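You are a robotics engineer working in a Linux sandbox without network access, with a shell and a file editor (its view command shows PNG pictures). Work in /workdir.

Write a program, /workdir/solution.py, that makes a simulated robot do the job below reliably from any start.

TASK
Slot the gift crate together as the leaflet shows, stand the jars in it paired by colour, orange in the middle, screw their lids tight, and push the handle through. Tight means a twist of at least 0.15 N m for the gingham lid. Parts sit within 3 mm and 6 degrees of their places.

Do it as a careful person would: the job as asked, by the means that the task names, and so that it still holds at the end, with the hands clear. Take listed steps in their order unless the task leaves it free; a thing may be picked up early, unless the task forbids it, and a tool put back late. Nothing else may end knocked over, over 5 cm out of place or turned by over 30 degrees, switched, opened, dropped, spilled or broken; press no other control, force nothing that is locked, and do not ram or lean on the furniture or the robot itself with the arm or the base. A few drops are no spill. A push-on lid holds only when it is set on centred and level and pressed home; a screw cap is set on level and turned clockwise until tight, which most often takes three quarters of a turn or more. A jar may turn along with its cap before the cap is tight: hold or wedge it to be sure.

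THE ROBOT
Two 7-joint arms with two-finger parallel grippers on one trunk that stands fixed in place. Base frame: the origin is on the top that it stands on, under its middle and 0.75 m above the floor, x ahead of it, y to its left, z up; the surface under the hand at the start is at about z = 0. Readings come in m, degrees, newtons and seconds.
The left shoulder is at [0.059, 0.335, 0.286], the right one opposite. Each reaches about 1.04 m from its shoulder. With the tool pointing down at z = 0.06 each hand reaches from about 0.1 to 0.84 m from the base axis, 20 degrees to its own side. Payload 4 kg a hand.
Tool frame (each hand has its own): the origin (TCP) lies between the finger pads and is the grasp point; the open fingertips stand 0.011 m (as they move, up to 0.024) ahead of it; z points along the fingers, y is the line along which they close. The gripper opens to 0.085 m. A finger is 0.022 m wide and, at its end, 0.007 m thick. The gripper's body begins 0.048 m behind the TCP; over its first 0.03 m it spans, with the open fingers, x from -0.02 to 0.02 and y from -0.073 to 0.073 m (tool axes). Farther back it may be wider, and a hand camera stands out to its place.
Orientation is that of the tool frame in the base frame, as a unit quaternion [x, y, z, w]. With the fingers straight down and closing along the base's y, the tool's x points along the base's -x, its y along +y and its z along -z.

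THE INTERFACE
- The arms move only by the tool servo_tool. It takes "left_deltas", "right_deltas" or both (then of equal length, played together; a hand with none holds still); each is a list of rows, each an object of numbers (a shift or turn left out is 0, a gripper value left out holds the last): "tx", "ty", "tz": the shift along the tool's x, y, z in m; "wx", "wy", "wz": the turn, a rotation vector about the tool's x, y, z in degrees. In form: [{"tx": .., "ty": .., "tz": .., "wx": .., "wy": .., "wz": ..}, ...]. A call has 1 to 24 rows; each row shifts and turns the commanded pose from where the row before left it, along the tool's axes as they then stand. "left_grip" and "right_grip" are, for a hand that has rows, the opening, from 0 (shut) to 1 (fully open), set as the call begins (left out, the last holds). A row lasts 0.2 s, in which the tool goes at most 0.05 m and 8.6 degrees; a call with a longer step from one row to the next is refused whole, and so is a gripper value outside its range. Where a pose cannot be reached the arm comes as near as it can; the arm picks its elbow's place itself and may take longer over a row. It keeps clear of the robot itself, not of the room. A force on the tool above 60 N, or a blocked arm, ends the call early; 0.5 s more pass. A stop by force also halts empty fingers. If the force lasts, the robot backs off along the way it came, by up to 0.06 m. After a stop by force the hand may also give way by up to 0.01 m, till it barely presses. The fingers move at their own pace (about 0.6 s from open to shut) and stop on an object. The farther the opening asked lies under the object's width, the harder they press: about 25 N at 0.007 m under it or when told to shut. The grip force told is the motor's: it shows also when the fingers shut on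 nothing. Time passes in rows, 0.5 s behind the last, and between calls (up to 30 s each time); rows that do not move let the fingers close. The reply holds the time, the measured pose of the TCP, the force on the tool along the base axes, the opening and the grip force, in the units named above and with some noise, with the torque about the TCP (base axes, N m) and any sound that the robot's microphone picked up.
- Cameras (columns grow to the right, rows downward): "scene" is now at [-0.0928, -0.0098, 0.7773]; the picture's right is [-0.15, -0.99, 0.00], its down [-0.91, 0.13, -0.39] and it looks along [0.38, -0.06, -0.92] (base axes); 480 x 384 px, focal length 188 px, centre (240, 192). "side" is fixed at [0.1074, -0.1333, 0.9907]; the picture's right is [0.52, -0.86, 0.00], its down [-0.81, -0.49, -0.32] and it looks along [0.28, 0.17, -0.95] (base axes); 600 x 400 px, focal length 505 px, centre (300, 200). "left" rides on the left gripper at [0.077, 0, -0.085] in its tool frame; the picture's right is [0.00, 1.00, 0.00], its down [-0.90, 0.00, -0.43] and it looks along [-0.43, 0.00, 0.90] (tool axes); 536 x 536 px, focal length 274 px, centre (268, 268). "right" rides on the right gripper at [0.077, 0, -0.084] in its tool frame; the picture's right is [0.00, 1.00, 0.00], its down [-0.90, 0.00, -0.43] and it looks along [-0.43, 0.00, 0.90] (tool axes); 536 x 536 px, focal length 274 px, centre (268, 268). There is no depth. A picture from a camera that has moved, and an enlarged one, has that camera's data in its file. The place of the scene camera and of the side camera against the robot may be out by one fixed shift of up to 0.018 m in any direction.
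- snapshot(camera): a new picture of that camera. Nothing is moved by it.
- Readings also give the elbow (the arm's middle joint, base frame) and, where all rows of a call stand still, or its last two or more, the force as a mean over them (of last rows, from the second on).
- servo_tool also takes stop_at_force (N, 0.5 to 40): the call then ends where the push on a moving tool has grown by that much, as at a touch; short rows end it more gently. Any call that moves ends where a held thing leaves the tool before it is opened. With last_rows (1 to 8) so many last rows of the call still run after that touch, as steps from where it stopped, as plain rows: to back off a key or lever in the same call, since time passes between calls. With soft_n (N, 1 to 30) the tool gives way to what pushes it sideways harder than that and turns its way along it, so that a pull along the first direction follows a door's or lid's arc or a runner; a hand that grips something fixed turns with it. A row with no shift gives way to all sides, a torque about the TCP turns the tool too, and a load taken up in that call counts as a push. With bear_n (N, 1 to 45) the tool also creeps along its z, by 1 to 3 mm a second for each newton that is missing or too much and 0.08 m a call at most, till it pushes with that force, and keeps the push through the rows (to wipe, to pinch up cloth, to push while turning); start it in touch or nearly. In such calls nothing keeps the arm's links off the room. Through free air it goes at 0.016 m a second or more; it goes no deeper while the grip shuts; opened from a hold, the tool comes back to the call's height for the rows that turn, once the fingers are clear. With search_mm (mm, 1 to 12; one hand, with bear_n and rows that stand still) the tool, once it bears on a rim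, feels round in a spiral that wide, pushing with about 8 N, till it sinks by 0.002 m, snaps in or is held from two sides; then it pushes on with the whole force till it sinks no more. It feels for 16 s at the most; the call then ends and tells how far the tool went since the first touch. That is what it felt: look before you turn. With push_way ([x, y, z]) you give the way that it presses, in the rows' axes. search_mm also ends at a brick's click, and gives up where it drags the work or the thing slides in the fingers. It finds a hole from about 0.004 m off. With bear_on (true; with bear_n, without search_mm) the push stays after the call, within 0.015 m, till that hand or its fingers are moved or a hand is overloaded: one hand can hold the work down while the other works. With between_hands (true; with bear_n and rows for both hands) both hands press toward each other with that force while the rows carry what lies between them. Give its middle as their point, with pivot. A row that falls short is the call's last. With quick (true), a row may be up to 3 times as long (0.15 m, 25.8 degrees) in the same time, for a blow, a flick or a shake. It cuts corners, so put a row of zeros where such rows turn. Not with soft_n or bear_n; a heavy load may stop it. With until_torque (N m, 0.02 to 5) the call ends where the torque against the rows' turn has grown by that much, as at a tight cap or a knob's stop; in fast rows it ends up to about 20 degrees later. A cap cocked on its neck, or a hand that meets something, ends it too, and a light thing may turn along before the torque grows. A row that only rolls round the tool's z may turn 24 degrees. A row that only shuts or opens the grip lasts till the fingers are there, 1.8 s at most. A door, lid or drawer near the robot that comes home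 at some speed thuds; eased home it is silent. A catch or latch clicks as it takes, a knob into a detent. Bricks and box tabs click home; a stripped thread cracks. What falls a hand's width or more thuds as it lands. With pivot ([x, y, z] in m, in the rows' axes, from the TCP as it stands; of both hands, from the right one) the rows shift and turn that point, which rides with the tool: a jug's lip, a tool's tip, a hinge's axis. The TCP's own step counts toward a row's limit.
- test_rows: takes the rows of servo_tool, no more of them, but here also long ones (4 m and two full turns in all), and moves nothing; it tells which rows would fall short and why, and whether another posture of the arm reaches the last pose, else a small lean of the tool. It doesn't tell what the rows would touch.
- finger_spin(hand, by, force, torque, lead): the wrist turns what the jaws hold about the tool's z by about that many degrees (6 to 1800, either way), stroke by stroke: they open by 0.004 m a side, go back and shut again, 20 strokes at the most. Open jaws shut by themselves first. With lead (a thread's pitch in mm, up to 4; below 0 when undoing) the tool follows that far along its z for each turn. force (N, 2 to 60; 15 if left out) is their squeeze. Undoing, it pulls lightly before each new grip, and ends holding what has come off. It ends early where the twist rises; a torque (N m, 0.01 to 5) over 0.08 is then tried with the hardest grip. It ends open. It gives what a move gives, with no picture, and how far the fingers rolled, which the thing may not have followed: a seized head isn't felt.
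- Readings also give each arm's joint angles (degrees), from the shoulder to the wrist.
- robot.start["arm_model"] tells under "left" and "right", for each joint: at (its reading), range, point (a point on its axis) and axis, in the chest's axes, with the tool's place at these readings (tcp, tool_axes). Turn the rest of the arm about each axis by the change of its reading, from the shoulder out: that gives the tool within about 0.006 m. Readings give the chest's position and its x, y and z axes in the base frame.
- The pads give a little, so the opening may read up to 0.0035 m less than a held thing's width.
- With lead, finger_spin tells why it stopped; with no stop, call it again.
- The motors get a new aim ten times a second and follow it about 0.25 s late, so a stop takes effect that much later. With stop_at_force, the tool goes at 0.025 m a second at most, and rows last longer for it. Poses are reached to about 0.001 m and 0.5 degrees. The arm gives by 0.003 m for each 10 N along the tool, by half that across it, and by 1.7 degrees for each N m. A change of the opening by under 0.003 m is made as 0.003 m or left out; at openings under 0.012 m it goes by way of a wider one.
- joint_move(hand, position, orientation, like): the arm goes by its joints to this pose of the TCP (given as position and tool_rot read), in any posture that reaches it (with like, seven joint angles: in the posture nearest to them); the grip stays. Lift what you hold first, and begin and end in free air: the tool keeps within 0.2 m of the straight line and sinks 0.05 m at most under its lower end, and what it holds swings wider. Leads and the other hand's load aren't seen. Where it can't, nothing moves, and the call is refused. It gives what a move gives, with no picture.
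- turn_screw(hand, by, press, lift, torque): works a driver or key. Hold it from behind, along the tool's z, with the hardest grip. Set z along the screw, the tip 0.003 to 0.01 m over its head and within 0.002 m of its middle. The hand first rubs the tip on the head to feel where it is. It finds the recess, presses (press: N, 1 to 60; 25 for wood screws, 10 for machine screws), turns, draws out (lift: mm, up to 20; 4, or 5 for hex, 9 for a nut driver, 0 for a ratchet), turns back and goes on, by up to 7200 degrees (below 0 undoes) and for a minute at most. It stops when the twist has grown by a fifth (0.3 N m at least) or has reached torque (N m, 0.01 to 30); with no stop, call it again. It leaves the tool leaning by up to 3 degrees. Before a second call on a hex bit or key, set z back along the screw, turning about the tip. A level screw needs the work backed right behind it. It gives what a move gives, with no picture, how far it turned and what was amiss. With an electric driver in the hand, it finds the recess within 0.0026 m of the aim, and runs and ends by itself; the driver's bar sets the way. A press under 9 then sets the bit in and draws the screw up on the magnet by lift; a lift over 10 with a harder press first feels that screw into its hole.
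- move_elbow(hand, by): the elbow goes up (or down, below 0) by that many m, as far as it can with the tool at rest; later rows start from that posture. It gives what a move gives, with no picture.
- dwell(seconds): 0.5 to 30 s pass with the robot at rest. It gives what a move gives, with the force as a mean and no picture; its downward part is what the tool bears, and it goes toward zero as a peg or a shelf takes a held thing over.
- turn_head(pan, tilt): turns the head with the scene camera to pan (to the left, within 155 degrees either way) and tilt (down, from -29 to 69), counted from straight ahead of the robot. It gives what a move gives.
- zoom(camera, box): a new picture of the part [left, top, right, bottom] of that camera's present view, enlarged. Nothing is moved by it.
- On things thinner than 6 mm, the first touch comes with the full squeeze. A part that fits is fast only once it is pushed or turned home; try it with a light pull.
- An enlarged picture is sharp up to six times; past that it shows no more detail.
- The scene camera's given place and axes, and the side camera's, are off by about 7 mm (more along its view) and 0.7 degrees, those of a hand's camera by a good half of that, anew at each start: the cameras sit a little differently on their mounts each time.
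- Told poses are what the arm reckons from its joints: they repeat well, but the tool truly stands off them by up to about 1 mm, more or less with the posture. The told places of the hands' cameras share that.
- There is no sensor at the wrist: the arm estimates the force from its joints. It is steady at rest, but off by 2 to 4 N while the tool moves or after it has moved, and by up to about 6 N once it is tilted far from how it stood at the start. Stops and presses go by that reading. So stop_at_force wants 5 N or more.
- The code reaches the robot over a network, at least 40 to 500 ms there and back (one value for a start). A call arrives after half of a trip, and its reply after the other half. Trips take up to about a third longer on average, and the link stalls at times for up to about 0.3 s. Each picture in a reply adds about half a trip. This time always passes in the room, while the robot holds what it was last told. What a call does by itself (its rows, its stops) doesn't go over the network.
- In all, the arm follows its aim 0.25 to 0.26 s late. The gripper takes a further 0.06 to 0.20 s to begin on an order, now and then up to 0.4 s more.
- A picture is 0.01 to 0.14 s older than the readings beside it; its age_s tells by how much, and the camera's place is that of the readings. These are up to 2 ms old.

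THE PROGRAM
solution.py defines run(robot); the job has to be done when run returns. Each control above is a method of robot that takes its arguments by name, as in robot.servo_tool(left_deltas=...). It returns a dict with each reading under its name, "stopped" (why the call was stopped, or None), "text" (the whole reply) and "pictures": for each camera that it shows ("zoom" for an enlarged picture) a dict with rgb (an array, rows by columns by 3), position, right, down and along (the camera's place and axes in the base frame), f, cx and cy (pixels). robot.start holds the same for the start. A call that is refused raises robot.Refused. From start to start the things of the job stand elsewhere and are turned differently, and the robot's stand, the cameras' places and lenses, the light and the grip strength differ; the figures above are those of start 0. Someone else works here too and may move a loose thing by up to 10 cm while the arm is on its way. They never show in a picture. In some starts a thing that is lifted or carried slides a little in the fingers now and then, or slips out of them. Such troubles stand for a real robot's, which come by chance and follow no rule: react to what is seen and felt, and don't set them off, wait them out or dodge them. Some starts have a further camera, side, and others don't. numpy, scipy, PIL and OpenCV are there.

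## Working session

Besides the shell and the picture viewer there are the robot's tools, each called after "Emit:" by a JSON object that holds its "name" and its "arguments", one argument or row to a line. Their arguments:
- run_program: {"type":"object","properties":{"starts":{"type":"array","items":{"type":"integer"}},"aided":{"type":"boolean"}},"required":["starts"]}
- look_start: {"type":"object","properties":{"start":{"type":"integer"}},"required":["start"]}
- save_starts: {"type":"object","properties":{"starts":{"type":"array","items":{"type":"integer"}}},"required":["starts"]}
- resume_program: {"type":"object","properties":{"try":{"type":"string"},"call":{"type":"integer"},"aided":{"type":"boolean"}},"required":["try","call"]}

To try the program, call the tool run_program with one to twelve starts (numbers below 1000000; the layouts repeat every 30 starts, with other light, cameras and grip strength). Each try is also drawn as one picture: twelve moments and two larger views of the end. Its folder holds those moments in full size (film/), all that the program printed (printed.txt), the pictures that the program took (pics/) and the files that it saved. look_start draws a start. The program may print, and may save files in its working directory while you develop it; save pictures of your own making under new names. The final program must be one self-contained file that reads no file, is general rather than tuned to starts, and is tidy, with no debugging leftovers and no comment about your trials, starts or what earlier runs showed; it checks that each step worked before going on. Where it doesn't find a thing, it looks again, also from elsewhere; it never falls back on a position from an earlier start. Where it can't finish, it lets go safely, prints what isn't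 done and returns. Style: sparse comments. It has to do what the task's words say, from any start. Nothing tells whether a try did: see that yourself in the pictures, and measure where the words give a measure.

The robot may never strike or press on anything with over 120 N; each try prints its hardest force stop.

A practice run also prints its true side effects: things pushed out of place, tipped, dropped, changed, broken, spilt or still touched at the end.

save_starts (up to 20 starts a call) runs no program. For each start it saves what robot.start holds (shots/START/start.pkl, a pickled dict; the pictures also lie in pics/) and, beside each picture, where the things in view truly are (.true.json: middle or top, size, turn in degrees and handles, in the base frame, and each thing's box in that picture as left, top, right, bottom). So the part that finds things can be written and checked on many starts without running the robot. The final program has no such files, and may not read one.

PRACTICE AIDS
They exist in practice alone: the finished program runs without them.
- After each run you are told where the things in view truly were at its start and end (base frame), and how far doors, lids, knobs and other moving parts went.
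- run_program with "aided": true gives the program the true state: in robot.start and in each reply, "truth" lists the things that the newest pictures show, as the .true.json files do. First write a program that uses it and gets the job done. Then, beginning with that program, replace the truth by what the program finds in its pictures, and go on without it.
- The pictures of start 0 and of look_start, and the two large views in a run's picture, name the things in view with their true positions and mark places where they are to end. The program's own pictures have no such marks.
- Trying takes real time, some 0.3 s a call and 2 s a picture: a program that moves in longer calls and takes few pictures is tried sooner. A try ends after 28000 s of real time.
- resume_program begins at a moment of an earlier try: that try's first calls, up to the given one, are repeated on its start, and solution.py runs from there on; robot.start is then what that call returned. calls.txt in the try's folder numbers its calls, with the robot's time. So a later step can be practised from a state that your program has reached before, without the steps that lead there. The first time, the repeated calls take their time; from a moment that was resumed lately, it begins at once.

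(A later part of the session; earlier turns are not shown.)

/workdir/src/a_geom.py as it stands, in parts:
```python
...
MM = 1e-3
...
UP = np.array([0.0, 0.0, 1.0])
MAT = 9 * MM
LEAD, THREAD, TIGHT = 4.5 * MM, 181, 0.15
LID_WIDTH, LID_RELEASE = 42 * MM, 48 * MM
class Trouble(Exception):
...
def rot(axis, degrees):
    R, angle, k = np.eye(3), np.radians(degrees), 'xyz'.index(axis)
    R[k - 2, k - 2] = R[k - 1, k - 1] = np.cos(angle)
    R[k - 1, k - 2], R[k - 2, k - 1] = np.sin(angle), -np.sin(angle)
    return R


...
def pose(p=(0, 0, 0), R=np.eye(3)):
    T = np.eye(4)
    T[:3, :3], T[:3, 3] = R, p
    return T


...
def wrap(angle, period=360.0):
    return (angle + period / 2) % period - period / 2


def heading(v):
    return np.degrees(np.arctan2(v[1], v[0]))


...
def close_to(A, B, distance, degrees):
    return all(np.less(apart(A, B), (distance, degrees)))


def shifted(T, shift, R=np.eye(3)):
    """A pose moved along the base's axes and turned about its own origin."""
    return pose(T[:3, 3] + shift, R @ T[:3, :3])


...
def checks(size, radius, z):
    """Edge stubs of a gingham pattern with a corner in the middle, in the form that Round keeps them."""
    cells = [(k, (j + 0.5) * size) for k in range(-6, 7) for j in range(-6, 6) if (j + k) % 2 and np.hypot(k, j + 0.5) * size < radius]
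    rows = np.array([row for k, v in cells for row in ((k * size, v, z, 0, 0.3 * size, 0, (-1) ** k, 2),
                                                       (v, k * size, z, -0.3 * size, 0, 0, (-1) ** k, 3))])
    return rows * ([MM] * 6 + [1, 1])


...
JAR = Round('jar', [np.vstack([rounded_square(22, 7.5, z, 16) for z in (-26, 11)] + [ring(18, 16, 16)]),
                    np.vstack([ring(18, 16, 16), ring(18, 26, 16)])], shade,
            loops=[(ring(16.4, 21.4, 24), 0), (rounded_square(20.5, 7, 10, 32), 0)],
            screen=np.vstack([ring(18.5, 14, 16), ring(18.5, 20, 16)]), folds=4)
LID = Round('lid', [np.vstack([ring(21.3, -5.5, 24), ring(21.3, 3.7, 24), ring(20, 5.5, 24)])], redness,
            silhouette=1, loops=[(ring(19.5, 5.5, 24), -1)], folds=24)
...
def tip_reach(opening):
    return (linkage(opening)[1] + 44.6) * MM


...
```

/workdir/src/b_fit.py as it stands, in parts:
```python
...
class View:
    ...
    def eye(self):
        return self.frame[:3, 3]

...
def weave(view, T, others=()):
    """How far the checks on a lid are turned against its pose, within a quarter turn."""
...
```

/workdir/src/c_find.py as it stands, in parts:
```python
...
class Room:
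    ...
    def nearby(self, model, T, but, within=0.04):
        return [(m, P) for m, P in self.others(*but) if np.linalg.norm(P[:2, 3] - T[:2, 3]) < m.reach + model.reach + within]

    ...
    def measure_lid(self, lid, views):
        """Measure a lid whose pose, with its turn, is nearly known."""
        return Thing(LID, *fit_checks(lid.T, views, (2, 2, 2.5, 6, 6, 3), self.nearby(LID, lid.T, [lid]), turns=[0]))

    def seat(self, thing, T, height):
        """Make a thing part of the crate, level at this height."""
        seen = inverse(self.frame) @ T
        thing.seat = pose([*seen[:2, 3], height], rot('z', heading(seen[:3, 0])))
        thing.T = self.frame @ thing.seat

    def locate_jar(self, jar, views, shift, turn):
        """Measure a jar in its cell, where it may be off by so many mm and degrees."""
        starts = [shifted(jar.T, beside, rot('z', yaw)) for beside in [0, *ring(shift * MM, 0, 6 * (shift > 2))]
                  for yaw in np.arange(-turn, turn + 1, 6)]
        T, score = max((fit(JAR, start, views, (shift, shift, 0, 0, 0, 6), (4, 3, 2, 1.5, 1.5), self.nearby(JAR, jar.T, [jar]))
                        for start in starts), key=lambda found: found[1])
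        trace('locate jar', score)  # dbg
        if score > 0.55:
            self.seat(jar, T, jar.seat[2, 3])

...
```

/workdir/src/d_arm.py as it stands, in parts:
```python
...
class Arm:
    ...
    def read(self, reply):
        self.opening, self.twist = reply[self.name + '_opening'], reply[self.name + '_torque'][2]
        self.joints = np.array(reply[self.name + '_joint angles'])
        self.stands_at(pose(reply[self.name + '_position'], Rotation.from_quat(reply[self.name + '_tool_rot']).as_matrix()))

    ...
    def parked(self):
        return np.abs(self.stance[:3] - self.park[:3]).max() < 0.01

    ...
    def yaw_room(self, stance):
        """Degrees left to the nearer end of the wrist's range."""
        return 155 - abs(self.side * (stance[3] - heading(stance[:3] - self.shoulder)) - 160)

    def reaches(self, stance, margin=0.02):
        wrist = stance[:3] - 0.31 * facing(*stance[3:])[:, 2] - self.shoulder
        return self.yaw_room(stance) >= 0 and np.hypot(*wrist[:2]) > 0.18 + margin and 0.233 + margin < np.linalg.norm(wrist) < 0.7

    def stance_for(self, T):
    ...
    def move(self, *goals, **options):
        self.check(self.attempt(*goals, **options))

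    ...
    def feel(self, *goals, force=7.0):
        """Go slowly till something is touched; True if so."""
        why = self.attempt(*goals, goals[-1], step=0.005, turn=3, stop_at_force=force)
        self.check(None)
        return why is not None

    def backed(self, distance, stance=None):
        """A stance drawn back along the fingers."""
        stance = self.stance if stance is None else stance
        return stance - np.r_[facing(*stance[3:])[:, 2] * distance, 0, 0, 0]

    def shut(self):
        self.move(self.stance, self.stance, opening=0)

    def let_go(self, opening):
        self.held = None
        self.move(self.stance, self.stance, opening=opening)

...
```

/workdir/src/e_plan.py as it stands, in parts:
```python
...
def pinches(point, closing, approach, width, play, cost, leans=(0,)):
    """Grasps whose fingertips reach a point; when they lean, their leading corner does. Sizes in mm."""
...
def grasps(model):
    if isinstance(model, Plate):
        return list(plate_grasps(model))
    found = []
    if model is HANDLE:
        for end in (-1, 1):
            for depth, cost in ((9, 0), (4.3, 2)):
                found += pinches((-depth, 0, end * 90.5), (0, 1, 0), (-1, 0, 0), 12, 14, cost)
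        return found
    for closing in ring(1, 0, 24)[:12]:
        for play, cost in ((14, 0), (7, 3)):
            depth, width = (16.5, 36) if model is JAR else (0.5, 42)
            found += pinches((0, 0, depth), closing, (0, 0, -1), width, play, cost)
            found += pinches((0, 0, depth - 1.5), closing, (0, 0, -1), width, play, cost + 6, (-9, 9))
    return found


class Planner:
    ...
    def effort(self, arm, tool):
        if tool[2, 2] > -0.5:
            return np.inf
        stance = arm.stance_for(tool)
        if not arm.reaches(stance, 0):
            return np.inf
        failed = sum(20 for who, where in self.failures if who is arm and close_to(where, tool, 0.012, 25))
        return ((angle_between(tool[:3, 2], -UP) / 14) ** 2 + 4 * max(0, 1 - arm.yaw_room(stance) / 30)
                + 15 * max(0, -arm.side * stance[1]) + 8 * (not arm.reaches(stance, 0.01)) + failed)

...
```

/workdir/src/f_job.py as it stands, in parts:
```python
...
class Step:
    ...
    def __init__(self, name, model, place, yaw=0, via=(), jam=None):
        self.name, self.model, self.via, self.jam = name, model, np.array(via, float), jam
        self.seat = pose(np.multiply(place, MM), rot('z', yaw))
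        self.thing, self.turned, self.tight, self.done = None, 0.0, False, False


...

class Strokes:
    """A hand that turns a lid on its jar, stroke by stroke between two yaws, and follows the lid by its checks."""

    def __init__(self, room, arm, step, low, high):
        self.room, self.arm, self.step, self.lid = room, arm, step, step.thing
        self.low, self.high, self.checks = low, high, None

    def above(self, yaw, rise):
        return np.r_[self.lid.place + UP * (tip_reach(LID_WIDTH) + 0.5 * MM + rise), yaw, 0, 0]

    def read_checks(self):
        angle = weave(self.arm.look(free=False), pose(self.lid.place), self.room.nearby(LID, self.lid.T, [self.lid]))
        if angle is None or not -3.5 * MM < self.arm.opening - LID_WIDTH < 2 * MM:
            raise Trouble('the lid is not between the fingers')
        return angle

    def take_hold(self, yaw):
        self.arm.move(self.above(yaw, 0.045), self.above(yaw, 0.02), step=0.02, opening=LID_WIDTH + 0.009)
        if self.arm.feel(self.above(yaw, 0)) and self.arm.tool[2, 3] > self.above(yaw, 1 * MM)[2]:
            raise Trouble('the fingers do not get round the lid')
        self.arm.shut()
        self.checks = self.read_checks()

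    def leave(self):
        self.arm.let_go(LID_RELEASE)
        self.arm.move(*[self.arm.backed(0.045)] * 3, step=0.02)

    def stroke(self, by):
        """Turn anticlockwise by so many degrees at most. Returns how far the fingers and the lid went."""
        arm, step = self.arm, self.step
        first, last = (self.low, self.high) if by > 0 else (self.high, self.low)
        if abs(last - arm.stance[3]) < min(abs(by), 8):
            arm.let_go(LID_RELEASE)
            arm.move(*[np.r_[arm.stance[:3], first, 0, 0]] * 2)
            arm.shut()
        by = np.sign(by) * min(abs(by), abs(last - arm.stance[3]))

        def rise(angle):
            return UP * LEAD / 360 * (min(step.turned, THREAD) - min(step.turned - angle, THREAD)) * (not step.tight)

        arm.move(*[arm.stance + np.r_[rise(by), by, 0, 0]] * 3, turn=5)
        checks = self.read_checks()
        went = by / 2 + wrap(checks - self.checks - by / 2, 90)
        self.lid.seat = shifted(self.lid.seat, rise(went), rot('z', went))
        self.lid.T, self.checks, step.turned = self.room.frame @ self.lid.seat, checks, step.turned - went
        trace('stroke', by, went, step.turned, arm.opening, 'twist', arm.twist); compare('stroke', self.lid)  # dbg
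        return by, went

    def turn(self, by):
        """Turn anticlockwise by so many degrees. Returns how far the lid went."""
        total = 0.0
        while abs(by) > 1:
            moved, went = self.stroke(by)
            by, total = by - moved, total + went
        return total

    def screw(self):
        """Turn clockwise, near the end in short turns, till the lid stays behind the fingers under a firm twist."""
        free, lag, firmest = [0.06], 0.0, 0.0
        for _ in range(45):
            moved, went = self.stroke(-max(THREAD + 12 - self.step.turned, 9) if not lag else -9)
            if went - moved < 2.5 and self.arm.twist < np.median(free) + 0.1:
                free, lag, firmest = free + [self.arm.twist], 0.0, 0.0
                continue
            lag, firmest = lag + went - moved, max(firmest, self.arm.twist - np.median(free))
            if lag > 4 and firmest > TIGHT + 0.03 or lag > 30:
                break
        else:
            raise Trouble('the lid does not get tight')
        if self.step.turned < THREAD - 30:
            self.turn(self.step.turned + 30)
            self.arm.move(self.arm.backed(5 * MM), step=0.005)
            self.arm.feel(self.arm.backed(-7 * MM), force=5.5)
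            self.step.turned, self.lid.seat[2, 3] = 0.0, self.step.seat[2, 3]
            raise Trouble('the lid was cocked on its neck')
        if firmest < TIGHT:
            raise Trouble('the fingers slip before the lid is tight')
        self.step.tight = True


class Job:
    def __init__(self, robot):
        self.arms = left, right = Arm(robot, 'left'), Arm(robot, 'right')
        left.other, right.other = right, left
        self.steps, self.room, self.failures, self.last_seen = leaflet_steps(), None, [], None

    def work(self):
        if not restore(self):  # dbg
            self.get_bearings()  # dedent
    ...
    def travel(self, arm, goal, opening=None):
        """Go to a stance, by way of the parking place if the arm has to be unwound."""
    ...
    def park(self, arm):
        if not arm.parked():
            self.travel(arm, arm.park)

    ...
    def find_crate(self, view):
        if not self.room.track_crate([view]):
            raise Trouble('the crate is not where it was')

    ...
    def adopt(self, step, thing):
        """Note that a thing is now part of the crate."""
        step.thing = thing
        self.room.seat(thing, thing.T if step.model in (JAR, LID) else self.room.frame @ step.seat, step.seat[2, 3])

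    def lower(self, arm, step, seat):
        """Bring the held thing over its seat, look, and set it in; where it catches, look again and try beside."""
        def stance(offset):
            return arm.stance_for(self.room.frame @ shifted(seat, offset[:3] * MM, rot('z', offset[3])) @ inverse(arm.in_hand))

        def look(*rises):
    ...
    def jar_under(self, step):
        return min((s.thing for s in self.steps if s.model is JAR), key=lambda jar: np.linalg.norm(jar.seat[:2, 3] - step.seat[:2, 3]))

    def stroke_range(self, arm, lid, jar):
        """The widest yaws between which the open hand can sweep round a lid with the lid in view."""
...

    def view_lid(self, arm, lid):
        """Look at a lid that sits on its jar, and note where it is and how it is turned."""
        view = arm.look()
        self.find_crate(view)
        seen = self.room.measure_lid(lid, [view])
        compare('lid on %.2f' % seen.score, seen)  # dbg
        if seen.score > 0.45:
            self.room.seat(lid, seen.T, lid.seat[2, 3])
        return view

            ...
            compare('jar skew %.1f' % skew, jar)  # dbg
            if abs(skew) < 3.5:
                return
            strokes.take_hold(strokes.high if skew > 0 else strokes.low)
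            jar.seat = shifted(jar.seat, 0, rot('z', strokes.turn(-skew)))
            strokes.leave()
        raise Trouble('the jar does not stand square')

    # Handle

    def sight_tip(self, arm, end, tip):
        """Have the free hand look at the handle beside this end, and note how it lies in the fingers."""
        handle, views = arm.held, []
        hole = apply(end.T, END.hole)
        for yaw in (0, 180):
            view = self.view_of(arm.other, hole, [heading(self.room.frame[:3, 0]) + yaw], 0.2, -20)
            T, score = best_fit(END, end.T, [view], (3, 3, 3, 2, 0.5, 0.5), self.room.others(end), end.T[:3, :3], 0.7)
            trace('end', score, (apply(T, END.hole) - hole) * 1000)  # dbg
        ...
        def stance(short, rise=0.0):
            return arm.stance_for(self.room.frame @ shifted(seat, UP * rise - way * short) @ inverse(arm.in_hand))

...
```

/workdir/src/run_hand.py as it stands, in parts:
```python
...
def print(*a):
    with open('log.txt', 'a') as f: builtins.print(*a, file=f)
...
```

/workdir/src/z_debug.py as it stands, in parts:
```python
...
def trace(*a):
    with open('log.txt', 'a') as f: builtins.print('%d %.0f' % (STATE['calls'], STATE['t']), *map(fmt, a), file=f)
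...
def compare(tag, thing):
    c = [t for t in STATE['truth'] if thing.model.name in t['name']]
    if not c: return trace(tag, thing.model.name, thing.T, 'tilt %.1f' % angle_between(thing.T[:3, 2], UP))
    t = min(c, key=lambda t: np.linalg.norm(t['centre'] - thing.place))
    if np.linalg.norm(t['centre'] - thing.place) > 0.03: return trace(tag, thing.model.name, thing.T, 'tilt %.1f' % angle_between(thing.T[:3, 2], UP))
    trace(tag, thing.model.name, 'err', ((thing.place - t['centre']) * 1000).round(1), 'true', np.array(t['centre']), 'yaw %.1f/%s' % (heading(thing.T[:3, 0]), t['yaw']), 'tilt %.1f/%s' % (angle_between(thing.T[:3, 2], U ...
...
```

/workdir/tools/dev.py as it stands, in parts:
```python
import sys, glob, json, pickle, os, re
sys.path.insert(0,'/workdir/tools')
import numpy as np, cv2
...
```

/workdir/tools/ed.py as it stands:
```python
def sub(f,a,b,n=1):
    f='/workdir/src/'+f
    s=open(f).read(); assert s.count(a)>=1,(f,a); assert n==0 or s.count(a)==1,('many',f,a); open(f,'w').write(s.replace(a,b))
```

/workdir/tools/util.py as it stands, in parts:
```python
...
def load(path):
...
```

```bash
cd /workdir; d=runs/023_start4; awk '$1>=576 && $1<=612' $d/drift.txt | cut -c1-140; awk '$1>=576 && $1<=603 || $1>=735 && $1<=738' $d/log.txt | cut -c1-200; awk '$1>=657 && $1<=674' $d/drift.txt | cut -c1-140;
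```

```text
576 r - 0 0 ['look'] [-0.   0.4 -0.6 -0.1 -0.   0.1] [ 83.  41.  59. 101. -39.  62.  29.]
578 r - 21 366 [] [ 0.3 -0.2 -0.7  0.1  0.2  0.2] [ 35.  14.  51. 137. -20.  36. 162.]
579 r - 0 0 ['look'] [ 0.3 -0.2 -0.4  0.   0.1  0.1] [ 35.  14.  51. 137. -20.  36. 162.]
581 r - 12 51 ['right_grip'] [-0.3 -0.  -0.7 -0.1 -0.1  0. ] [ 61.  30.  71. 140. -34.  38.  96.]
582 r - 0 0 ['look'] [-0.1  0.1 -0.2 -0.  -0.   0. ] [ 61.  30.  71. 140. -34.  38.  96.]
584 r - 3 0 ['right_grip'] [-0.4 -0.1 -0.6 -0.  -0.1  0. ] [ 61.  30.  71. 140. -34.  38.  96.]
585 r - 13 60 ['stop_at_force'] [-0.5 -0.8  0.2 -0.   0.  -0. ] [ 44.  37.  51. 144. -53.  25. 113.]
586 r - 2 0 ['right_grip'] [-0.4 -0.6  0.3 -0.   0.  -0. ] [ 44.  37.  51. 144. -53.  25. 113.]
587 r - 2 0 ['right_grip'] [-0.4 -0.6  0.3 -0.   0.  -0. ] [ 44.  37.  51. 144. -53.  25. 113.]
588 r - 4 60 [] [-0.5 -0.7  0.4 -0.   0.  -0. ] [ 61.  30.  71. 140. -34.  38.  96.]
589 r - 2 0 ['right_grip'] [-0.6 -0.6  0.3 -0.  -0.1  0. ] [ 61.  30.  71. 140. -34.  38.  96.]
590 r - 4 50 [] [-0.1 -0.5  0.2 -0.   0.   0.1] [ 75.  26.  85. 135. -23.  49.  87.]
591 r - 5 104 [] [-0.7 -0.3 -0.2 -0.2 -0.1  0.2] [100.  22. 114. 122. -12.  70.  81.]
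595 r - 9 133 [] [-0.6 -0.4 -0.2  0.  -0.1  0.1] [ 40.  13.  59. 140. -20.  35. 135.]
596 r - 0 0 ['look'] [-0.1 -0.3  0.   0.  -0.1  0. ] [ 40.  13.  59. 140. -20.  35. 135.]
598 r - 17 81 ['right_grip'] [-0.6  0.1  0.   0.3 -0.2  0.1] [ 54.  41.  79. 132. -53.  53.  47.]
599 r - 0 0 ['look'] [ 0.   0.5 -0.2  0.1 -0.1  0.1] [ 54.  41.  79. 132. -53.  53.  47.]
601 r - 3 1 ['right_grip'] [-0.1 -0.6 -0.1 -0.1 -0.2  0.1] [ 53.  41.  79. 132. -53.  53.  47.]
602 r - 13 60 ['stop_at_force'] [-0.3 -0.4 -0.5 -0.1 -0.2  0.1] [ 46.  48.  68. 135. -68.  48.  58.]
603 r - 2 0 ['right_grip'] [-0.3 -0.2 -0.4 -0.1 -0.2  0.1] [ 46.  48.  68. 136. -68.  48.  58.]
604 r H 3 30 [] [-1.1 -0.8  0.2 -0.1 -0.2  0.1] [ 49.  44.  73. 134. -60.  50.  52.]
605 r H 1 30 [] [-0.4  0.1 -0.2 -0.1 -0.2  0.1] [ 53.  41.  79. 132. -53.  53.  46.]
606 r H 20 344 [] [-0.7 -0.3  0.6 -0.2  0.1 -0.3] [ 99.  40.  77. 104. -42.  71.  34.]
607 r H 0 0 ['look'] [-0.1  0.   0.3 -0.1  0.1 -0.1] [ 99.  40.  77. 104. -42.  71.  34.]
608 r H 4 55 [] [-0.3 -1.   0.3 -0.2  0.1  0. ] [ 97.  44.  72. 109. -48.  64.  39.]
609 r H 0 0 ['look'] [-0.1 -0.2  0.1 -0.1  0.   0. ] [ 97.  44.  72. 109. -48.  64.  39.]
610 r H 2 1 [] [ 0.  -0.6  1.1  0.2  0.   0.1] [ 97.  44.  72. 109. -48.  64.  39.]
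612 r - 2 0 ['right_grip'] [-0.3  0.2 -0.1  0.2  0.1 -0. ] [ 94.  48.  68. 111. -52.  60.  42.]
576 1063 crate 0.6501 [342.9   1.8   0.6] y-0.77
576 1063 lid on 0.87 lid [370.9   0.8  70.2] y-42.58 tilt 0.3
576 1063 locate jar 0.8512
576 1063 jar skew 1.1 jar err [ 0.9  1.6 -0.3] true [ 0.37  -0.001  0.047] yaw 0.3/-90.0 tilt 0.3/0
576 1063 === step 16 lid on a apricot jar real 215
576 1063 plan lid 27.95 (right [   0.2829   -0.3356    0.0374 -119.9659   -9.        0.    ] 0.056)
579 1071 seen lid [ 286.2 -329.7   14.5] y0.06 tilt 0.0
579 1071 plan lid 10.18 (right [   0.2825   -0.3361    0.0374 -119.9432   -9.       -0.    ] 0.056)
582 1076 seen lid [ 286.4 -329.7   14.5] y0.10 tilt 0.0
582 1076 plan lid 10.18 (right [   0.2827   -0.3361    0.0374 -119.9009   -9.       -0.    ] 0.056)
586 1085 grip lid 0 0.042
588 1089 TROUBLE the lid was not gripped
591 1093 plan lid 30.11 (right [  0.2864  -0.3297   0.0375 -74.9009   0.      -0.    ] 0.056)
592 1093 test right right hand would fall short: row 5 (row 5: joint 3, 4 at its end (1 is at the shoulder); short by 0.028 m and 0.0 degrees; another posture of the arm reaches the last pose)
592 1093 plan lid 30.11 (right [   0.2864   -0.3297    0.0375 -254.9009   -0.        0.    ] 0.056)
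593 1093 test right right hand would fall short: row 8 (row 8: joint 4 at its end (1 is at the shoulder); short by 0.025 m and 0.0 degrees; another posture of the arm reaches the last pose)
593 1093 plan lid 30.18 (right [   0.28     -0.3334    0.0374 -149.9009   -9.       -0.    ] 0.056)
596 1102 seen lid [ 356.1 -327.5   14.5] y0.35 tilt 0.0
596 1102 plan lid 4.11 (right [   0.3561   -0.3275    0.0375 -194.6494    0.        0.    ] 0.056)
599 1108 seen lid [ 357.  -327.5   14.5] y0.20 tilt 0.0
599 1108 plan lid 2.11 (right [   0.357    -0.3275    0.0375 -194.798     0.        0.    ] 0.056)
603 1116 grip lid 0.0416 0.042
735 1342 crate 0.6651 [342.6   1.6   0.5] y-0.69
735 1342 lid on 0.83 lid err [-0.1  1.4 -1.3] true [ 0.369 -0.056  0.071] yaw -32.4/-123.0 tilt 0.9/0
735 1342 locate jar 0.8145
735 1342 jar skew -0.2 jar err [0.3 1.6 0.3] true [ 0.369 -0.056  0.047] yaw -0.9/-2.0 tilt 0.2/0
735 1342 === step 18 lid on a grape jar real 414
735 1342 plan lid 15.69 (left [ 0.1954 -0.2709  0.0305 17.7416 -3.5798  0.3672] 0.056)
737 1349 test left left hand would fall short: row 5, 6, 7, 8 (row 5: the arm would meet the other arm; short by 0.122 m and 15.0 degrees; no clear posture reaches the last pose from here; it does wit
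737 1349 plan lid 15.69 (left [  0.1954  -0.2709   0.0305 197.7416   3.5798  -0.3672] 0.056)
738 1349 test left left hand would fall short: row 5, 6, 7, 8 (row 5: the arm would meet the other arm; short by 0.118 m and 15.0 degrees; another posture of the arm reaches the last pose)
738 1349 plan lid 15.94 (left [ 0.1954 -0.2709  0.0305 47.7953 -3.2832 -1.4739] 0.056)
657 r - 0 0 ['look'] [ 0.2 -0.1 -0.6  0.1  0.1  0. ] [ 97.  43.  72. 108. -46.  64.  39.]
659 r - 25 475 [] [-0.6 -0.1 -0.8 -0.1 -0.2  0. ] [ 43.  16.  74.  95. -15.  81. 103.]
662 l - 32 638 [] [-0.3 -0.7  1.5  0.4  0.2  0.3] [ 39.  54. -66.  93.  52.  69. -34.]
663 l - 0 0 ['look'] [ 0.1 -0.5  0.9  0.2  0.1  0.1] [ 39.  54. -66.  93.  52.  69. -34.]
665 l - 11 50 ['left_grip'] [ 0.6 -1.1  0.9  0.  -0.   0. ] [ 41.  66. -74.  86.  64.  77.  32.]
666 l - 0 0 ['look'] [ 0.3 -0.4  0.6  0.  -0.   0. ] [ 41.  66. -74.  86.  64.  77.  32.]
668 l - 3 1 ['left_grip'] [-0.2 -0.4  0.1  0.  -0.   0. ] [ 41.  66. -74.  86.  64.  77.  32.]
669 l - 13 60 ['stop_at_force'] [-0.5 -0.4  0.6  0.  -0.   0.1] [ 42.  71. -70.  88.  69.  72.  30.]
670 l - 2 0 ['left_grip'] [-0.4 -0.5  0.7  0.  -0.   0. ] [ 42.  71. -70.  88.  69.  72.  30.]
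671 l H 3 30 [] [-0.2 -0.3  0.8  0.  -0.   0. ] [ 41.  68. -72.  87.  67.  75.  31.]
672 l H 1 30 [] [ 0.  -0.6  1.   0.  -0.   0. ] [ 41.  66. -74.  86.  64.  77.  32.]
673 l H 16 240 [] [-0.2 -1.   0.6 -0.2  0.1  0. ] [ 13.  53. -76.  87.  52.  81.  14.]
674 l H 0 0 ['look'] [-0.1 -0.6  0.2 -0.1  0.1  0. ] [ 13.  53. -76.  87.  52.  81.  14.]
```

```bash
cd /workdir; cat > tools/fk.py <<'EOF'
import pickle, numpy as np
from scipy.spatial.transform import Rotation as Ro
s=pickle.load(open('/workdir/shots/0/start.pkl','rb'))
def fk(n,q):
    m=s['arm_model'][n]; T=np.eye(4); P=[]
    for k in range(7):
        p=np.array(m['point'][k]); P.append(T[:3,:3]@p+T[:3,3])
        R=Ro.from_rotvec(np.array(m['axis'][k])*np.radians(q[k]-m['at'][k])).as_matrix()
        A=np.eye(4); A[:3,:3]=R; A[:3,3]=p-R@p; T=T@A
    return np.array(P)+[0,0,.2859], T[:3,:3]@m['tcp']+T[:3,3]+[0,0,.2859], T[:3,:3]@np.array(m['tool_axes']).T
if __name__=='__main__':
    for q in ([44,37,51,145,-53,25,113],[0,10,0,145,0,25,113],[100,40,100,145,-53,25,113],[61,30,71,140,-34,38,96]):
        P,t,R=fk('right',q); print(np.linalg.norm(P[5]-P[1]).round(4),np.linalg.norm(t-0.31*R[:,2]-[.059,-.335,.286]).round(4),t.round(4),P[3].round(3))
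EOF
python3 tools/fk.py; python3 - <<'EOF'
import json,glob,numpy as np
for s in range(30):
    T={}
    for f in glob.glob(f'/workdir/shots/{s}/pics/*.true.json'):
        d=json.load(open(f)); d=d['things'] if isinstance(d,dict) else d
        for t in d: T[(t['name'],tuple(t['centre']))]=t
    o=[(n.replace('little ','').replace('crate ',''),round(min(np.hypot(c[0]-.059,abs(c[1])-.335),9),3)) for n,c in T if np.hypot(c[0]-.059,abs(c[1])-.335)<0.24]
    print(s,o)
EOF
```

```text
0.2472 0.2522 [ 0.2705 -0.3394  0.0371] [ 0.25  -0.157  0.619]
0.2432 0.2444 [ 0.2658 -0.3287  0.1059] [ 0.133 -0.335  0.7  ]
0.2485 0.2559 [ 0.3636 -0.2967  0.157 ] [ 0.025 -0.057  0.604]
0.2754 0.2812 [ 0.2867 -0.329   0.0969] [ 0.173 -0.146  0.647]
0 [('long divider', np.float64(0.173))]
1 []
2 []
3 []
4 [('gingham lid', np.float64(0.21))]
5 []
6 [('short divider', np.float64(0.226))]
7 [('gingham lid', np.float64(0.231))]
8 []
9 []
10 [('gingham lid', np.float64(0.202))]
11 [('gingham lid', np.float64(0.234))]
12 []
13 []
14 [('end', np.float64(0.221)), ('end', np.float64(0.176)), ('gingham lid', np.float64(0.192))]
15 [('short divider', np.float64(0.234))]
16 []
17 [('short divider', np.float64(0.227))]
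18 []
19 []
20 []
21 []
22 [('long divider', np.float64(0.199))]
23 []
24 []
25 []
26 []
27 [('short divider', np.float64(0.237)), ('gingham lid', np.float64(0.215))]
28 []
29 []
```

```bash
cd /workdir; cat > /tmp/e1.py <<'EOF'
import sys; sys.path.insert(0,'/workdir/tools')
from ed import sub
s=open('/workdir/src/f_job.py').read()
a=s.index('class Strokes:'); b=s.index('class Job:')
new='''class Strokes:
    """A hand that turns a lid on its jar, stroke by stroke between two yaws, and follows the lid by its checks."""

    def __init__(self, room, arm, step, low, high):
        self.room, self.arm, self.step, self.lid, self.low, self.high = room, arm, step, step.thing, low, high

    def above(self, yaw, rise):
        return np.r_[self.lid.place + UP * (tip_reach(LID_WIDTH) + 0.5 * MM + rise), yaw, 0, 0]

    def rise(self, angle):
        """How the lid moves along the thread when it turns anticlockwise by an angle."""
        turned = self.step.turned
        return UP * LEAD / 360 * (min(turned, THREAD) - min(turned - angle, THREAD)) * (not self.step.stalls)

    def follow(self, expected):
        """See how far the lid has turned."""
        view, near = self.arm.look(free=False), self.room.nearby(LID, self.lid.T, [self.lid])
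        angle = weave(view, self.lid.T @ pose(R=rot('z', expected)), near)
        if angle is None or not -3.5 * MM < self.arm.opening - LID_WIDTH < 2 * MM:
            raise Trouble('the lid is not between the fingers')
        went = expected + angle
        self.lid.seat = shifted(self.lid.seat, self.rise(went), rot('z', went))
        self.lid.T, self.step.turned = self.room.frame @ self.lid.seat, self.step.turned - went
        return went

    def take_hold(self, yaw):
        self.arm.move(self.above(yaw, 0.045), self.above(yaw, 0.02), step=0.02, opening=LID_WIDTH + 0.009)
        if self.arm.feel(self.above(yaw, 0)) and self.arm.tool[2, 3] > self.above(yaw, 1 * MM)[2]:
            raise Trouble('the fingers do not get round the lid')
        self.arm.shut()

    def leave(self):
        self.arm.let_go(LID_RELEASE)
        self.arm.move(*[self.arm.backed(0.045)] * 3, step=0.02)

    def stroke(self, by):
        """Turn anticlockwise by so many degrees at most. Returns how far the fingers and the lid went."""
        arm = self.arm
        first, last = (self.low, self.high) if by > 0 else (self.high, self.low)
        if abs(last - arm.stance[3]) < min(abs(by), 8):
            arm.let_go(LID_RELEASE)
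            arm.move(*[np.r_[arm.stance[:3], first, 0, 0]] * 2)
            arm.shut()
        by = np.sign(by) * min(abs(by), abs(last - arm.stance[3]))
        arm.move(*[arm.stance + np.r_[self.rise(by), by, 0, 0]] * 3, turn=5)
        went = self.follow(by / 2)
        trace('stroke', by, went, self.step.turned, arm.opening, 'twist', arm.twist); compare('stroke', self.lid)  # dbg
        return by, went

    def turn(self, by):
        for _ in range(12):
            by -= self.stroke(by)[1]
            if abs(by) < 2:
                return

    def screw(self):
        """Turn clockwise, near the end in short turns, till the lid stays behind the fingers under a firm twist."""
        step, lag, firmest = self.step, 0.0, 0.0
        for _ in range(45):
            moved, went = self.stroke(-9 if lag else -max(THREAD + 16 - step.turned, 9))
            lag, firmest = (lag + went - moved, max(firmest, self.arm.twist)) if went - moved > 2.5 else (0.0, self.arm.twist)
            if lag > 5 and firmest > TIGHT + 0.12 or lag > 24:
                break
        else:
            raise Trouble('the lid does not get tight')
        if step.turned < THREAD - 30:
            self.turn(step.turned + 30)
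            self.arm.move(self.arm.backed(5 * MM), step=0.005)
            self.arm.feel(self.arm.backed(-7 * MM), force=5.5)
            step.turned, self.lid.seat[2, 3] = 0.0, step.seat[2, 3]
            raise Trouble('the lid was cocked on its neck')
        if firmest < TIGHT + 0.05:
            raise Trouble('the fingers slip before the lid is tight')
        step.stalls += 1


'''
s=s[:a]+new+s[b:]
a=s.index('    def view_lid('); b=s.index('    # Handle\n')
new='''    def view_lid(self, arm, step):
        """Look at a lid on its jar. Returns by how many degrees the jar stands askew in its cell."""
        lid, jar, view = step.thing, self.jar_under(step), arm.look()
        self.find_crate(view)
        seen = self.room.measure_lid(lid, [view])
        compare('lid on %.2f' % seen.score, seen)  # dbg
        if seen.score > 0.45:
            step.turned -= wrap(heading(seen.T[:3, 0]) - heading(lid.T[:3, 0]))
            self.room.seat(lid, seen.T, lid.seat[2, 3])
        self.room.seat(jar, pose(lid.place, jar.T[:3, :3]), jar.seat[2, 3])
        self.room.locate_jar(jar, [view], 1, 24)
        compare('jar skew %.1f threaded %.1f' % (wrap(heading(jar.seat[:3, 0]), 90), step.turned + wrap(heading(jar.seat[:3, 0]), 90)), jar)  # dbg
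        return wrap(heading(jar.seat[:3, 0]), 90)

    def tighten(self, step):
        """Screw a lid tight, which wedges its jar in the cell, and then turn the jar square again."""
        ranges = {arm: self.stroke_range(arm, step.thing, self.jar_under(step)) for arm in self.arms}
        arm = max(self.arms, key=lambda arm: np.ptp(ranges[arm]) + 12 * (not arm.parked()))
        if np.ptp(ranges[arm]) < 18:
            raise Trouble('no room to turn the lid')
        self.park(arm.other)
        strokes = Strokes(self.room, arm, step, *ranges[arm])
        self.travel(arm, strokes.above(strokes.high, 0.045), LID_WIDTH + 0.009)
        for _ in range(5):
            skew = self.view_lid(arm, step)
            if step.stalls < 1 + (step.turned + skew < THREAD - 5):
                strokes.take_hold(strokes.high)
                strokes.screw()
                skew = np.clip(THREAD - 1 - step.turned, -36, -15)
            elif abs(skew) > 4:
                strokes.take_hold(strokes.high if skew > 0 else strokes.low)
            else:
                return
            strokes.turn(-skew)
            strokes.leave()
        raise Trouble('the jar does not stand square')

'''
open('/workdir/src/f_job.py','w').write(s[:a]+new+s[b:])
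sub('f_job.py',"self.thing, self.turned, self.tight, self.done = None, 0.0, False, False","self.thing, self.turned, self.stalls, self.done = None, 0.0, 0, False")
sub('f_job.py',"""        step.thing = thing
        self.room.seat(""","""        step.thing = thing
        if step.model is LID:
            step.turned = -wrap(heading(self.jar_under(step).seat[:3, 0]), 90)
        self.room.seat(""")
sub('a_geom.py','4.5 * MM, 181, 0.15','4.5 * MM, 180, 0.15')
sub('c_find.py',"np.arange(-turn, turn + 1, 6)]","np.arange(-turn, turn + 1, 8)]")
sub('d_arm.py',"""        return self.yaw_room(stance) >= 0 and np.hypot(*wrist[:2]) > 0.18 + margin and 0.233 + margin < np.linalg.norm(wrist) < 0.7
""","""        return (self.yaw_room(stance) >= 0 and np.hypot(*wrist[:2]) > 0.18 + margin and 0.255 + margin < np.linalg.norm(wrist) < 0.7
                and np.hypot(*(stance[:2] - self.other.shoulder[:2])) > 0.2 + 3 * margin)
""")
sub('d_arm.py',"def reaches(self, stance, margin=0.02)","def reaches(self, stance, margin=0.012)")
sub('d_arm.py',"""            found += pinches((0, 0, depth - 1.5), closing, (0, 0, -1), width, play, cost + 6, (-9, 9))
""","""            for lean in (9, 18, 27)[:2 if model is JAR else 3]:
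                found += pinches((0, 0, depth - lean / (9 if model is JAR else 6)), closing, (0, 0, -1), width, play, cost + 6, (-lean, lean))
""")
sub('e_plan.py',"failed = sum(20 for who, where in self.failures if who is arm and close_to(where, tool, 0.012, 25))",
 "failed = sum(17 * close_to(where, tool, 0.012, 25) + 3 * close_to(where, tool, 0.05, 181) for who, where in self.failures if who is arm)")
sub('e_plan.py',"8 * (not arm.reaches(stance, 0.01))","8 * (not arm.reaches(stance, 0.008))")
EOF
sed -i "s/sub('d_arm.py',\"\"\"            found +=/sub('e_plan.py',\"\"\"            found +=/" /tmp/e1.py; grep -n "^def grasps" src/*.py; python3 /tmp/e1.py && python3 tools/build.py dev runs/023_start4/state18.pkl
```

```text
src/e_plan.py:46:def grasps(model):
1979 lines
```

Emit:
{"name": "resume_program", "arguments": {
  "try": "runs/023_start4",
  "call": 735,
  "aided": true
}}

```text
start 4: the program ran to its end; ended at 1727 s after 205 calls; force stops 0; side effects: gc handle is still touched; picture: runs/024_start4/film.png
truly, at the start (base frame, m): crate end middle [0.348, 0.22, 0.072], turned -90.0 degrees; crate side middle [0.515, 0.27, 0.028], turned -90.0 degrees; short divider middle [0.455, 0.07, 0.024], turned -90.0 degrees; crate end middle [0.292, 0.22, 0.072], turned -90.0 degrees; crate side middle [0.463, 0.27, 0.028], turned -90.0 degrees; short divider middle [0.455, -0.07, 0.024], turned -90.0 degrees; long divider middle [0.408, 0.27, 0.024], turned -90.0 degrees; little cherry jam jar middle [0.513, -0.17, 0.035], turned -90.0 degrees; little cherry jam jar middle [0.437, -0.25, 0.035], turned -90.0 degrees; little apricot jam jar middle [0.533, -0.238, 0.035], turned -67.0 degrees; little apricot jam jar middle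 [0.437, -0.33, 0.035], turned -90.0 degrees; little grape jam jar middle [0.513, -0.33, 0.035], turned -90.0 degrees; little grape jam jar middle [0.437, -0.17, 0.035], turned -90.0 degrees; crate handle middle [0.515, 0.0, 0.023], turned 0.0 degrees; gingham lid middle [0.36, -0.155, 0.015], turned -143.0 degrees; gingham lid middle [0.196, -0.176, 0.006], turned 12.0 degrees
truly, at the end (base frame, m): crate end middle [0.34, -0.084, 0.073], turned 180.0 degrees; crate side middle [0.285, -0.001, 0.04], turned -91.0 degrees; short divider middle [0.341, 0.029, 0.036], turned -1.0 degrees; crate end middle [0.342, 0.084, 0.073], turned -180.0 degrees; crate side middle [0.397, 0.0, 0.04], turned -91.0 degrees; short divider middle [0.341, -0.027, 0.036], turned 177.0 degrees; long divider middle [0.341, 0.001, 0.036], turned 91.0 degrees; little cherry jam jar middle [0.371, 0.056, 0.047], turned -93.0 degrees; little cherry jam jar middle [0.314, 0.056, 0.047], turned -90.0 degrees; little apricot jam jar middle [0.37, 0.001, 0.047], turned -88.0 degrees; little apricot jam jar middle [0.314, 0.002, 0.047], turned 178.0 degrees; little grape jam jar middle [0.37, -0.056, 0.047], turned 0.0 degrees; little grape jam jar middle [0.311, -0.055, 0.047], turned 91.0 degrees; crate handle middle [0.451, -0.334, 0.31], turned -105.0 degrees; gingham lid middle [0.371, 0.056, 0.071], turned 72.0 degrees; gingham lid middle [0.37, -0.056, 0.071], turned -121.0 degrees
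lid on a grape jar: the lid on a grape jar is not where it was
lid on a grape jar: the lid on a grape jar is out of reach
lid on a grape jar: the right arm was stopped: out of reach
handle: the left arm was stopped: out of reach
handle: the left arm was stopped: out of reach
handle: the left arm was stopped: out of reach
handle: the left arm was stopped: out of reach
handle: the left arm was stopped: out of reach
handle: the left arm was stopped: out of reach
handle: the left arm was stopped: out of reach
Stopped: the handle would not go in
Not done: handle
```

```bash
cd /workdir; d=$(ls -d runs/0* | tail -1); grep -v "stroke lid\|^[0-9 ]*crate\|stopped in row" $d/log.txt | cut -c1-200 | head -120
```

```text
735 0 === step 18 lid on a grape jar real 350
735 0 plan lid 35.19 (right [   0.1959   -0.2708    0.0286 -162.0767  -23.4196   -0.3994] 0.056)
738 1348 TROUBLE the lid on a grape jar is not where it was
747 1365 stock ((handle None [ 0.516 -0.     0.024] 0.94) (lid None [ 0.197 -0.27   0.006] 0.65))
747 1365 plan lid 41.35 (right [   0.1971   -0.2705    0.0265 -192.8852  -27.       -0.    ] 0.056)
750 1372 seen lid [ 197.7 -270.1    5.5] y-57.75 tilt 0.0
750 1372 plan lid 41.35 (right [   0.1981   -0.2701    0.0265 -192.7455  -27.       -0.    ] 0.056)
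751 1372 test right right hand would fall short: row 1, 2, 3 (row 1: joint 4 at its end (1 is at the shoulder); short by 0.005 m and 5.0 degrees; another posture of the arm reaches the last pose)
751 1372 plan lid 46.35 (right [   0.1978   -0.2697    0.0265 -102.7455  -27.       -0.    ] 0.056)
752 1372 test right right hand would fall short: row 2, 3, 4 (row 2: joint 4 at its end (1 is at the shoulder); short by 0.007 m and 23.0 degrees; another posture of the arm reaches the last pose)
752 1372 plan lid 49.35 (right [   0.198    -0.2698    0.0265 -132.7455  -27.       -0.    ] 0.056)
753 1372 test right right hand would fall short: row 2, 3, 4 (row 2: joint 4, 7 at its end (1 is at the shoulder); short by 0.01 m and 19.0 degrees; another posture of the arm reaches the last pose)
753 1372 plan lid 52.35 (right [   0.1981   -0.2699    0.0265 -162.7455  -27.       -0.    ] 0.056)
754 1372 test right right hand would fall short: row 2, 3 (row 2: joint 4, 7 at its end (1 is at the shoulder); short by 0.015 m and 21.0 degrees; another posture of the arm reaches the last pose)
754 1372 plan lid 57.82 (right [  0.1981  -0.2702   0.0265 -27.7455  27.       0.    ] 0.056)
755 1372 test right right hand would fall short: row 2, 3, 4, 5, 6, 7, 8, 9, 10, 11 (row 2: joint 4, 7 at its end (1 is at the shoulder); short by 0.008 m and 18.0 degrees; another posture of the arm 
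755 1372 plan lid 62.45 (right [ 0.1981 -0.27    0.0265  2.2545 27.      0.    ] 0.056)
756 1372 test right right hand would fall short: row 2, 3, 4, 5, 6, 7, 8, 9 (row 2: joint 4, 7 at its end (1 is at the shoulder); short by 0.006 m and 16.0 degrees; another posture of the arm reaches 
756 1372 TROUBLE the lid on a grape jar is out of reach
759 1381 plan lid 64.88 (right [   0.1978   -0.2697    0.0265 -282.7455   27.        0.    ] 0.056)
761 1386   .. out of reach  (right hand out of reach, approached as far as the arm can: row 12 (row 12: joint 4 at its end (1 is at the shoulder); short by 0.003 m and 3.0 degrees))
761 1386 TROUBLE the right arm was stopped: out of reach
764 1390 plan lid 64.88 (right [   0.1978   -0.2697    0.0265 -282.7455   27.        0.    ] 0.056)
768 1399 seen lid [ 196.  -270.3    5.5] y-57.83 tilt 0.0
768 1399 plan lid 64.92 (right [   0.1961   -0.2699    0.0265 -282.8338   27.       -0.    ] 0.056)
769 1399 test right right hand would fall short: row 4, 5, 6, 7, 8, 9, 10 (row 4: joint 4 at its end (1 is at the shoulder); short by 0.008 m and 29.0 degrees; another posture of the arm reaches the l
769 1399 plan lid 81.35 (right [   0.1964   -0.2702    0.0265 -162.8338  -27.        0.    ] 0.056)
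773 1410 seen lid [ 196.  -270.2    5.5] y-57.70 tilt 0.0
773 1410 plan lid 79.35 (right [   0.1964   -0.2701    0.0265 -162.6987  -27.        0.    ] 0.056)
777 1420 grip lid 0.0412 0.042
781 1427 held before lid [314.2 -42.4 164.5] y29.26 tilt 0.3
781 1427 held 0.29 lid [314.2 -42.4 164.5] y29.26 tilt 0.3
783 1429 held before lid [314.1 -42.8 108.8] y29.26 tilt 0.2
783 1429 held 0.34 lid [314.1 -42.8 108.8] y29.26 tilt 0.2
783 1429 locate jar 0.8176
783 1429 jar jar err [ 1.2 -0.2 -0.1] true [ 0.312 -0.055  0.047] yaw 178.1/88.0 tilt 0.3/0
785 1434 lowered 0 0 -0.0006138
785 1434 lowered lid [313.1 -55.8  73.5] y29.34 tilt 0.6
789 1438 placed 0.75 lid [313.1 -55.4  72.6] y29.19 tilt 0.8
789 1438 placed [-0.1376  0.1075 -1.7301] (0.001739 0.4659)
789 1438 spans left ((85 100))
789 1438 spans right ((-262 -259) (-94 -58))
791 1442 lid on 0.81 lid [313.3 -54.8  72.5] y29.07 tilt 1.1
791 1442 locate jar 0.8361
791 1442 jar skew -0.9 threaded 0.2 jar err [1.5 0.5 0.5] true [ 0.312 -0.055  0.047] yaw 178.3/88.0 tilt 0.3/0
796 1450 stroke -32 -32.5 33.65 0.0416 twist -0.01
801 1459 stroke -32 -31 64.65 0.0416 twist -0.11
806 1467 stroke -32 -32.5 97.15 0.0412 twist -0.04
811 1475 stroke -32 -32.5 129.7 0.0412 twist -0.11
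816 1484 stroke -32 -31 160.7 0.0416 twist -0.16
821 1492 stroke -32 -32.5 193.2 0.0416 twist 0.06
826 1500 stroke -9 -7.5 200.7 0.0412 twist 0.01
828 1502 stroke -9 -7.5 208.2 0.0412 twist 0.25
830 1504 stroke -9 -1.5 209.7 0.0416 twist 0.2
835 1512 stroke -9 -1.5 211.2 0.0412 twist 0.33
837 1514 stroke 9 7.5 203.7 0.0412 twist -0.09
842 1522 stroke 24.65 24.33 179.3 0.0412 twist -0.18
845 1526 lid on 0.86 lid [312.5 -54.8  70.4] y-148.83 tilt 1.0
845 1526 locate jar 0.8194
845 1526 jar skew 2.8 threaded 181.6 jar err [1.6 0.3 0.7] true [ 0.311 -0.055  0.047] yaw -178.2/91.0 tilt 0.3/0
845 1526 === step 19 handle real 500
845 1526 plan handle 41.43 (right [  0.5156  -0.0908   0.0398 -89.9791  -0.0002  -0.    ] 0.026)
848 1532 seen handle err [ 1.  -1.5  0.7] true [0.515 0.    0.023] yaw -90.0/0.0 tilt 89.4/90
848 1532 plan handle 9.504 (right [  0.516   -0.0922   0.0386 -90.0406   0.5507  -0.    ] 0.026)
851 1536 seen handle err [ 1.4 -1.4 -0.7] true [0.515 0.    0.023] yaw -89.9/0.0 tilt 89.0/90
851 1536 plan handle 9.6 (right [  0.5165  -0.0923   0.0411 -89.9067   1.0392  -0.    ] 0.026)
855 1544 grip handle 0.0116 0.012
859 1549 held before handle err [ 1.3 -0.8 -0.8] true [ 0.336 -0.208  0.173] yaw 114.1/-80.0 tilt 90.2/89
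859 1549 held 0.94 handle err [ 1.   0.  -1.1] true [ 0.336 -0.208  0.173] yaw 94.2/-80.0 tilt 91.2/89
862 1556 end 0.7903 [-0.682  -1.8321 -0.6398]
863 1562   .. out of reach  (left hand out of reach, approached as far as the arm can: row 17 (row 17: joint 6 at its end (1 is at the shoulder); short by 0.001 m and 4.0 degrees))
863 1562 TROUBLE the left arm was stopped: out of reach
867 1567 held before handle err [ 1.3  0.1 -0.9] true [ 0.336 -0.209  0.174] yaw 147.9/-40.0 tilt 90.2/90
867 1567 held 0.95 handle err [ 1.3  0.7 -1.1] true [ 0.336 -0.209  0.174] yaw 116.8/-40.0 tilt 90.8/90
870 1573 end 0.8161 [-0.7017 -1.4991 -0.0064]
873 1582 end 0.8027 [ 1.2423 -1.609   0.4279]
873 1582 tip 0.9412 [-1.3497  1.3425  2.5062]
873 1582 handle handle err [0.2 2.3 1. ] true [ 0.337 -0.198  0.124] yaw -154.0/23.0 tilt 89.8/90
875 1587   .. out of reach  (left hand out of reach, approached as far as the arm can: row 11 (row 11: joint 6 at its end (1 is at the shoulder); short by 0.001 m and 7.0 degrees))
875 1587 TROUBLE the left arm was stopped: out of reach
879 1592 held before handle err [-0.4  1.7  1.6] true [ 0.338 -0.211  0.172] yaw -144.8/22.0 tilt 89.8/90
879 1592 held 0.95 handle err [ 0.6  0.8 -0.2] true [ 0.338 -0.211  0.172] yaw 131.2/22.0 tilt 90.2/90
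883 1601 end 0.7946 [-0.4957 -1.2108 -0.1923]
886 1609 end 0.8338 [-0.11   -1.5733 -0.0756]
886 1609 tip 0.9414 [-0.3289  1.0649  1.3192]
886 1609 handle handle err [ 0.6  1.3 -0.3] true [ 0.338 -0.198  0.123] yaw -155.7/19.0 tilt 89.9/90
888 1615   .. out of reach  (left hand out of reach, approached as far as the arm can: row 11 (row 11: joint 6 at its end (1 is at the shoulder); short by 0.001 m and 7.0 degrees))
888 1615 TROUBLE the left arm was stopped: out of reach
892 1620 held before handle err [0.5 1.7 0. ] true [ 0.338 -0.211  0.173] yaw -155.3/17.0 tilt 89.9/90
892 1620 held 0.95 handle err [ 0.6  0.8 -1.1] true [ 0.338 -0.211  0.173] yaw 110.5/17.0 tilt 90.6/90
895 1627 end 0.7934 [-0.7821 -1.5833 -0.0965]
898 1635 end 0.8433 [ 0.1137 -1.2028  0.9353]
898 1635 tip 0.9335 [-0.2122  1.0999  1.7774]
898 1635 handle handle err [ 0.9  2.4 -0.1] true [ 0.337 -0.199  0.123] yaw -143.4/37.0 tilt 89.7/90
900 1640   .. out of reach  (left hand out of reach, approached as far as the arm can: row 11 (row 11: joint 6 at its end (1 is at the shoulder); short by 0.001 m and 8.0 degrees))
900 1640 TROUBLE the left arm was stopped: out of reach
904 1645 held before handle err [1.  2.2 0.1] true [ 0.336 -0.212  0.172] yaw 149.1/-15.0 tilt 90.2/90
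904 1645 held 0.95 handle err [ 1.   1.1 -0.8] true [ 0.336 -0.212  0.172] yaw 115.8/-15.0 tilt 90.9/90
907 1652 end 0.7935 [-0.3896 -1.3693 -0.753 ]
910 1661 end 0.8528 [-0.3147 -1.2957  0.4621]
910 1661 tip 0.9413 [-0.203   0.6584  1.4927]
910 1661 handle handle err [1.4 2.1 0.6] true [ 0.337 -0.199  0.123] yaw -99.9/70.0 tilt 89.6/91
912 1666   .. out of reach  (left hand out of reach, approached as far as the arm can: row 11 (row 11: joint 6 at its end (1 is at the shoulder); short by 0.002 m and 8.0 degrees))
912 1666 TROUBLE the left arm was stopped: out of reach
916 1671 held before handle err [1.6 1.2 0.2] true [ 0.336 -0.211  0.172] yaw 112.1/10.0 tilt 90.2/90
916 1671 held 0.95 handle err [ 1.6  0.3 -0.7] true [ 0.336 -0.211  0.172] yaw 99.8/10.0 tilt 90.5/90
919 1678 end 0.821 [-2.0217 -1.4157  2.0276]
922 1686 end 0.8431 [-0.0907 -1.4907  0.0902]
922 1686 tip 0.9268 [-0.042   0.7942  2.0902]
922 1686 handle handle err [ 1.3  1.7 -0.1] true [ 0.337 -0.198  0.124] yaw -145.1/36.0 tilt 89.7/90
924 1691   .. out of reach  (left hand out of reach, approached as far as the arm can: row 11 (row 11: joint 6 at its end (1 is at the shoulder); short by 0.002 m and 4.0 degrees))
924 1691 TROUBLE the left arm was stopped: out of reach
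928 1696 held before handle err [1.2 1.8 0.4] true [ 0.337 -0.211  0.172] yaw 161.7/-10.0 tilt 90.1/90
928 1696 held 0.95 handle err [ 1.2  1.1 -0.8] true [ 0.337 -0.211  0.172] yaw 125.9/-10.0 tilt 90.6/90
931 1703 end 0.779 [-0.491  -1.5798  1.126 ]
934 1712 end 0.8161 [-0.0541 -1.4294  0.8107]
934 1712 tip 0.9546 [-0.2766  0.8185  0.7997]
934 1712 handle handle err [ 1.2  1.5 -0.4] true [ 0.337 -0.198  0.123] yaw -153.3/31.0 tilt 89.7/90
936 1717   .. out of reach  (left hand out of reach, approached as far as the arm can: row 11 (row 11: joint 6 at its end (1 is at the shoulder); short by 0.002 m and 8.0 degrees))
936 1717 TROUBLE the left arm was stopped: out of reach
```

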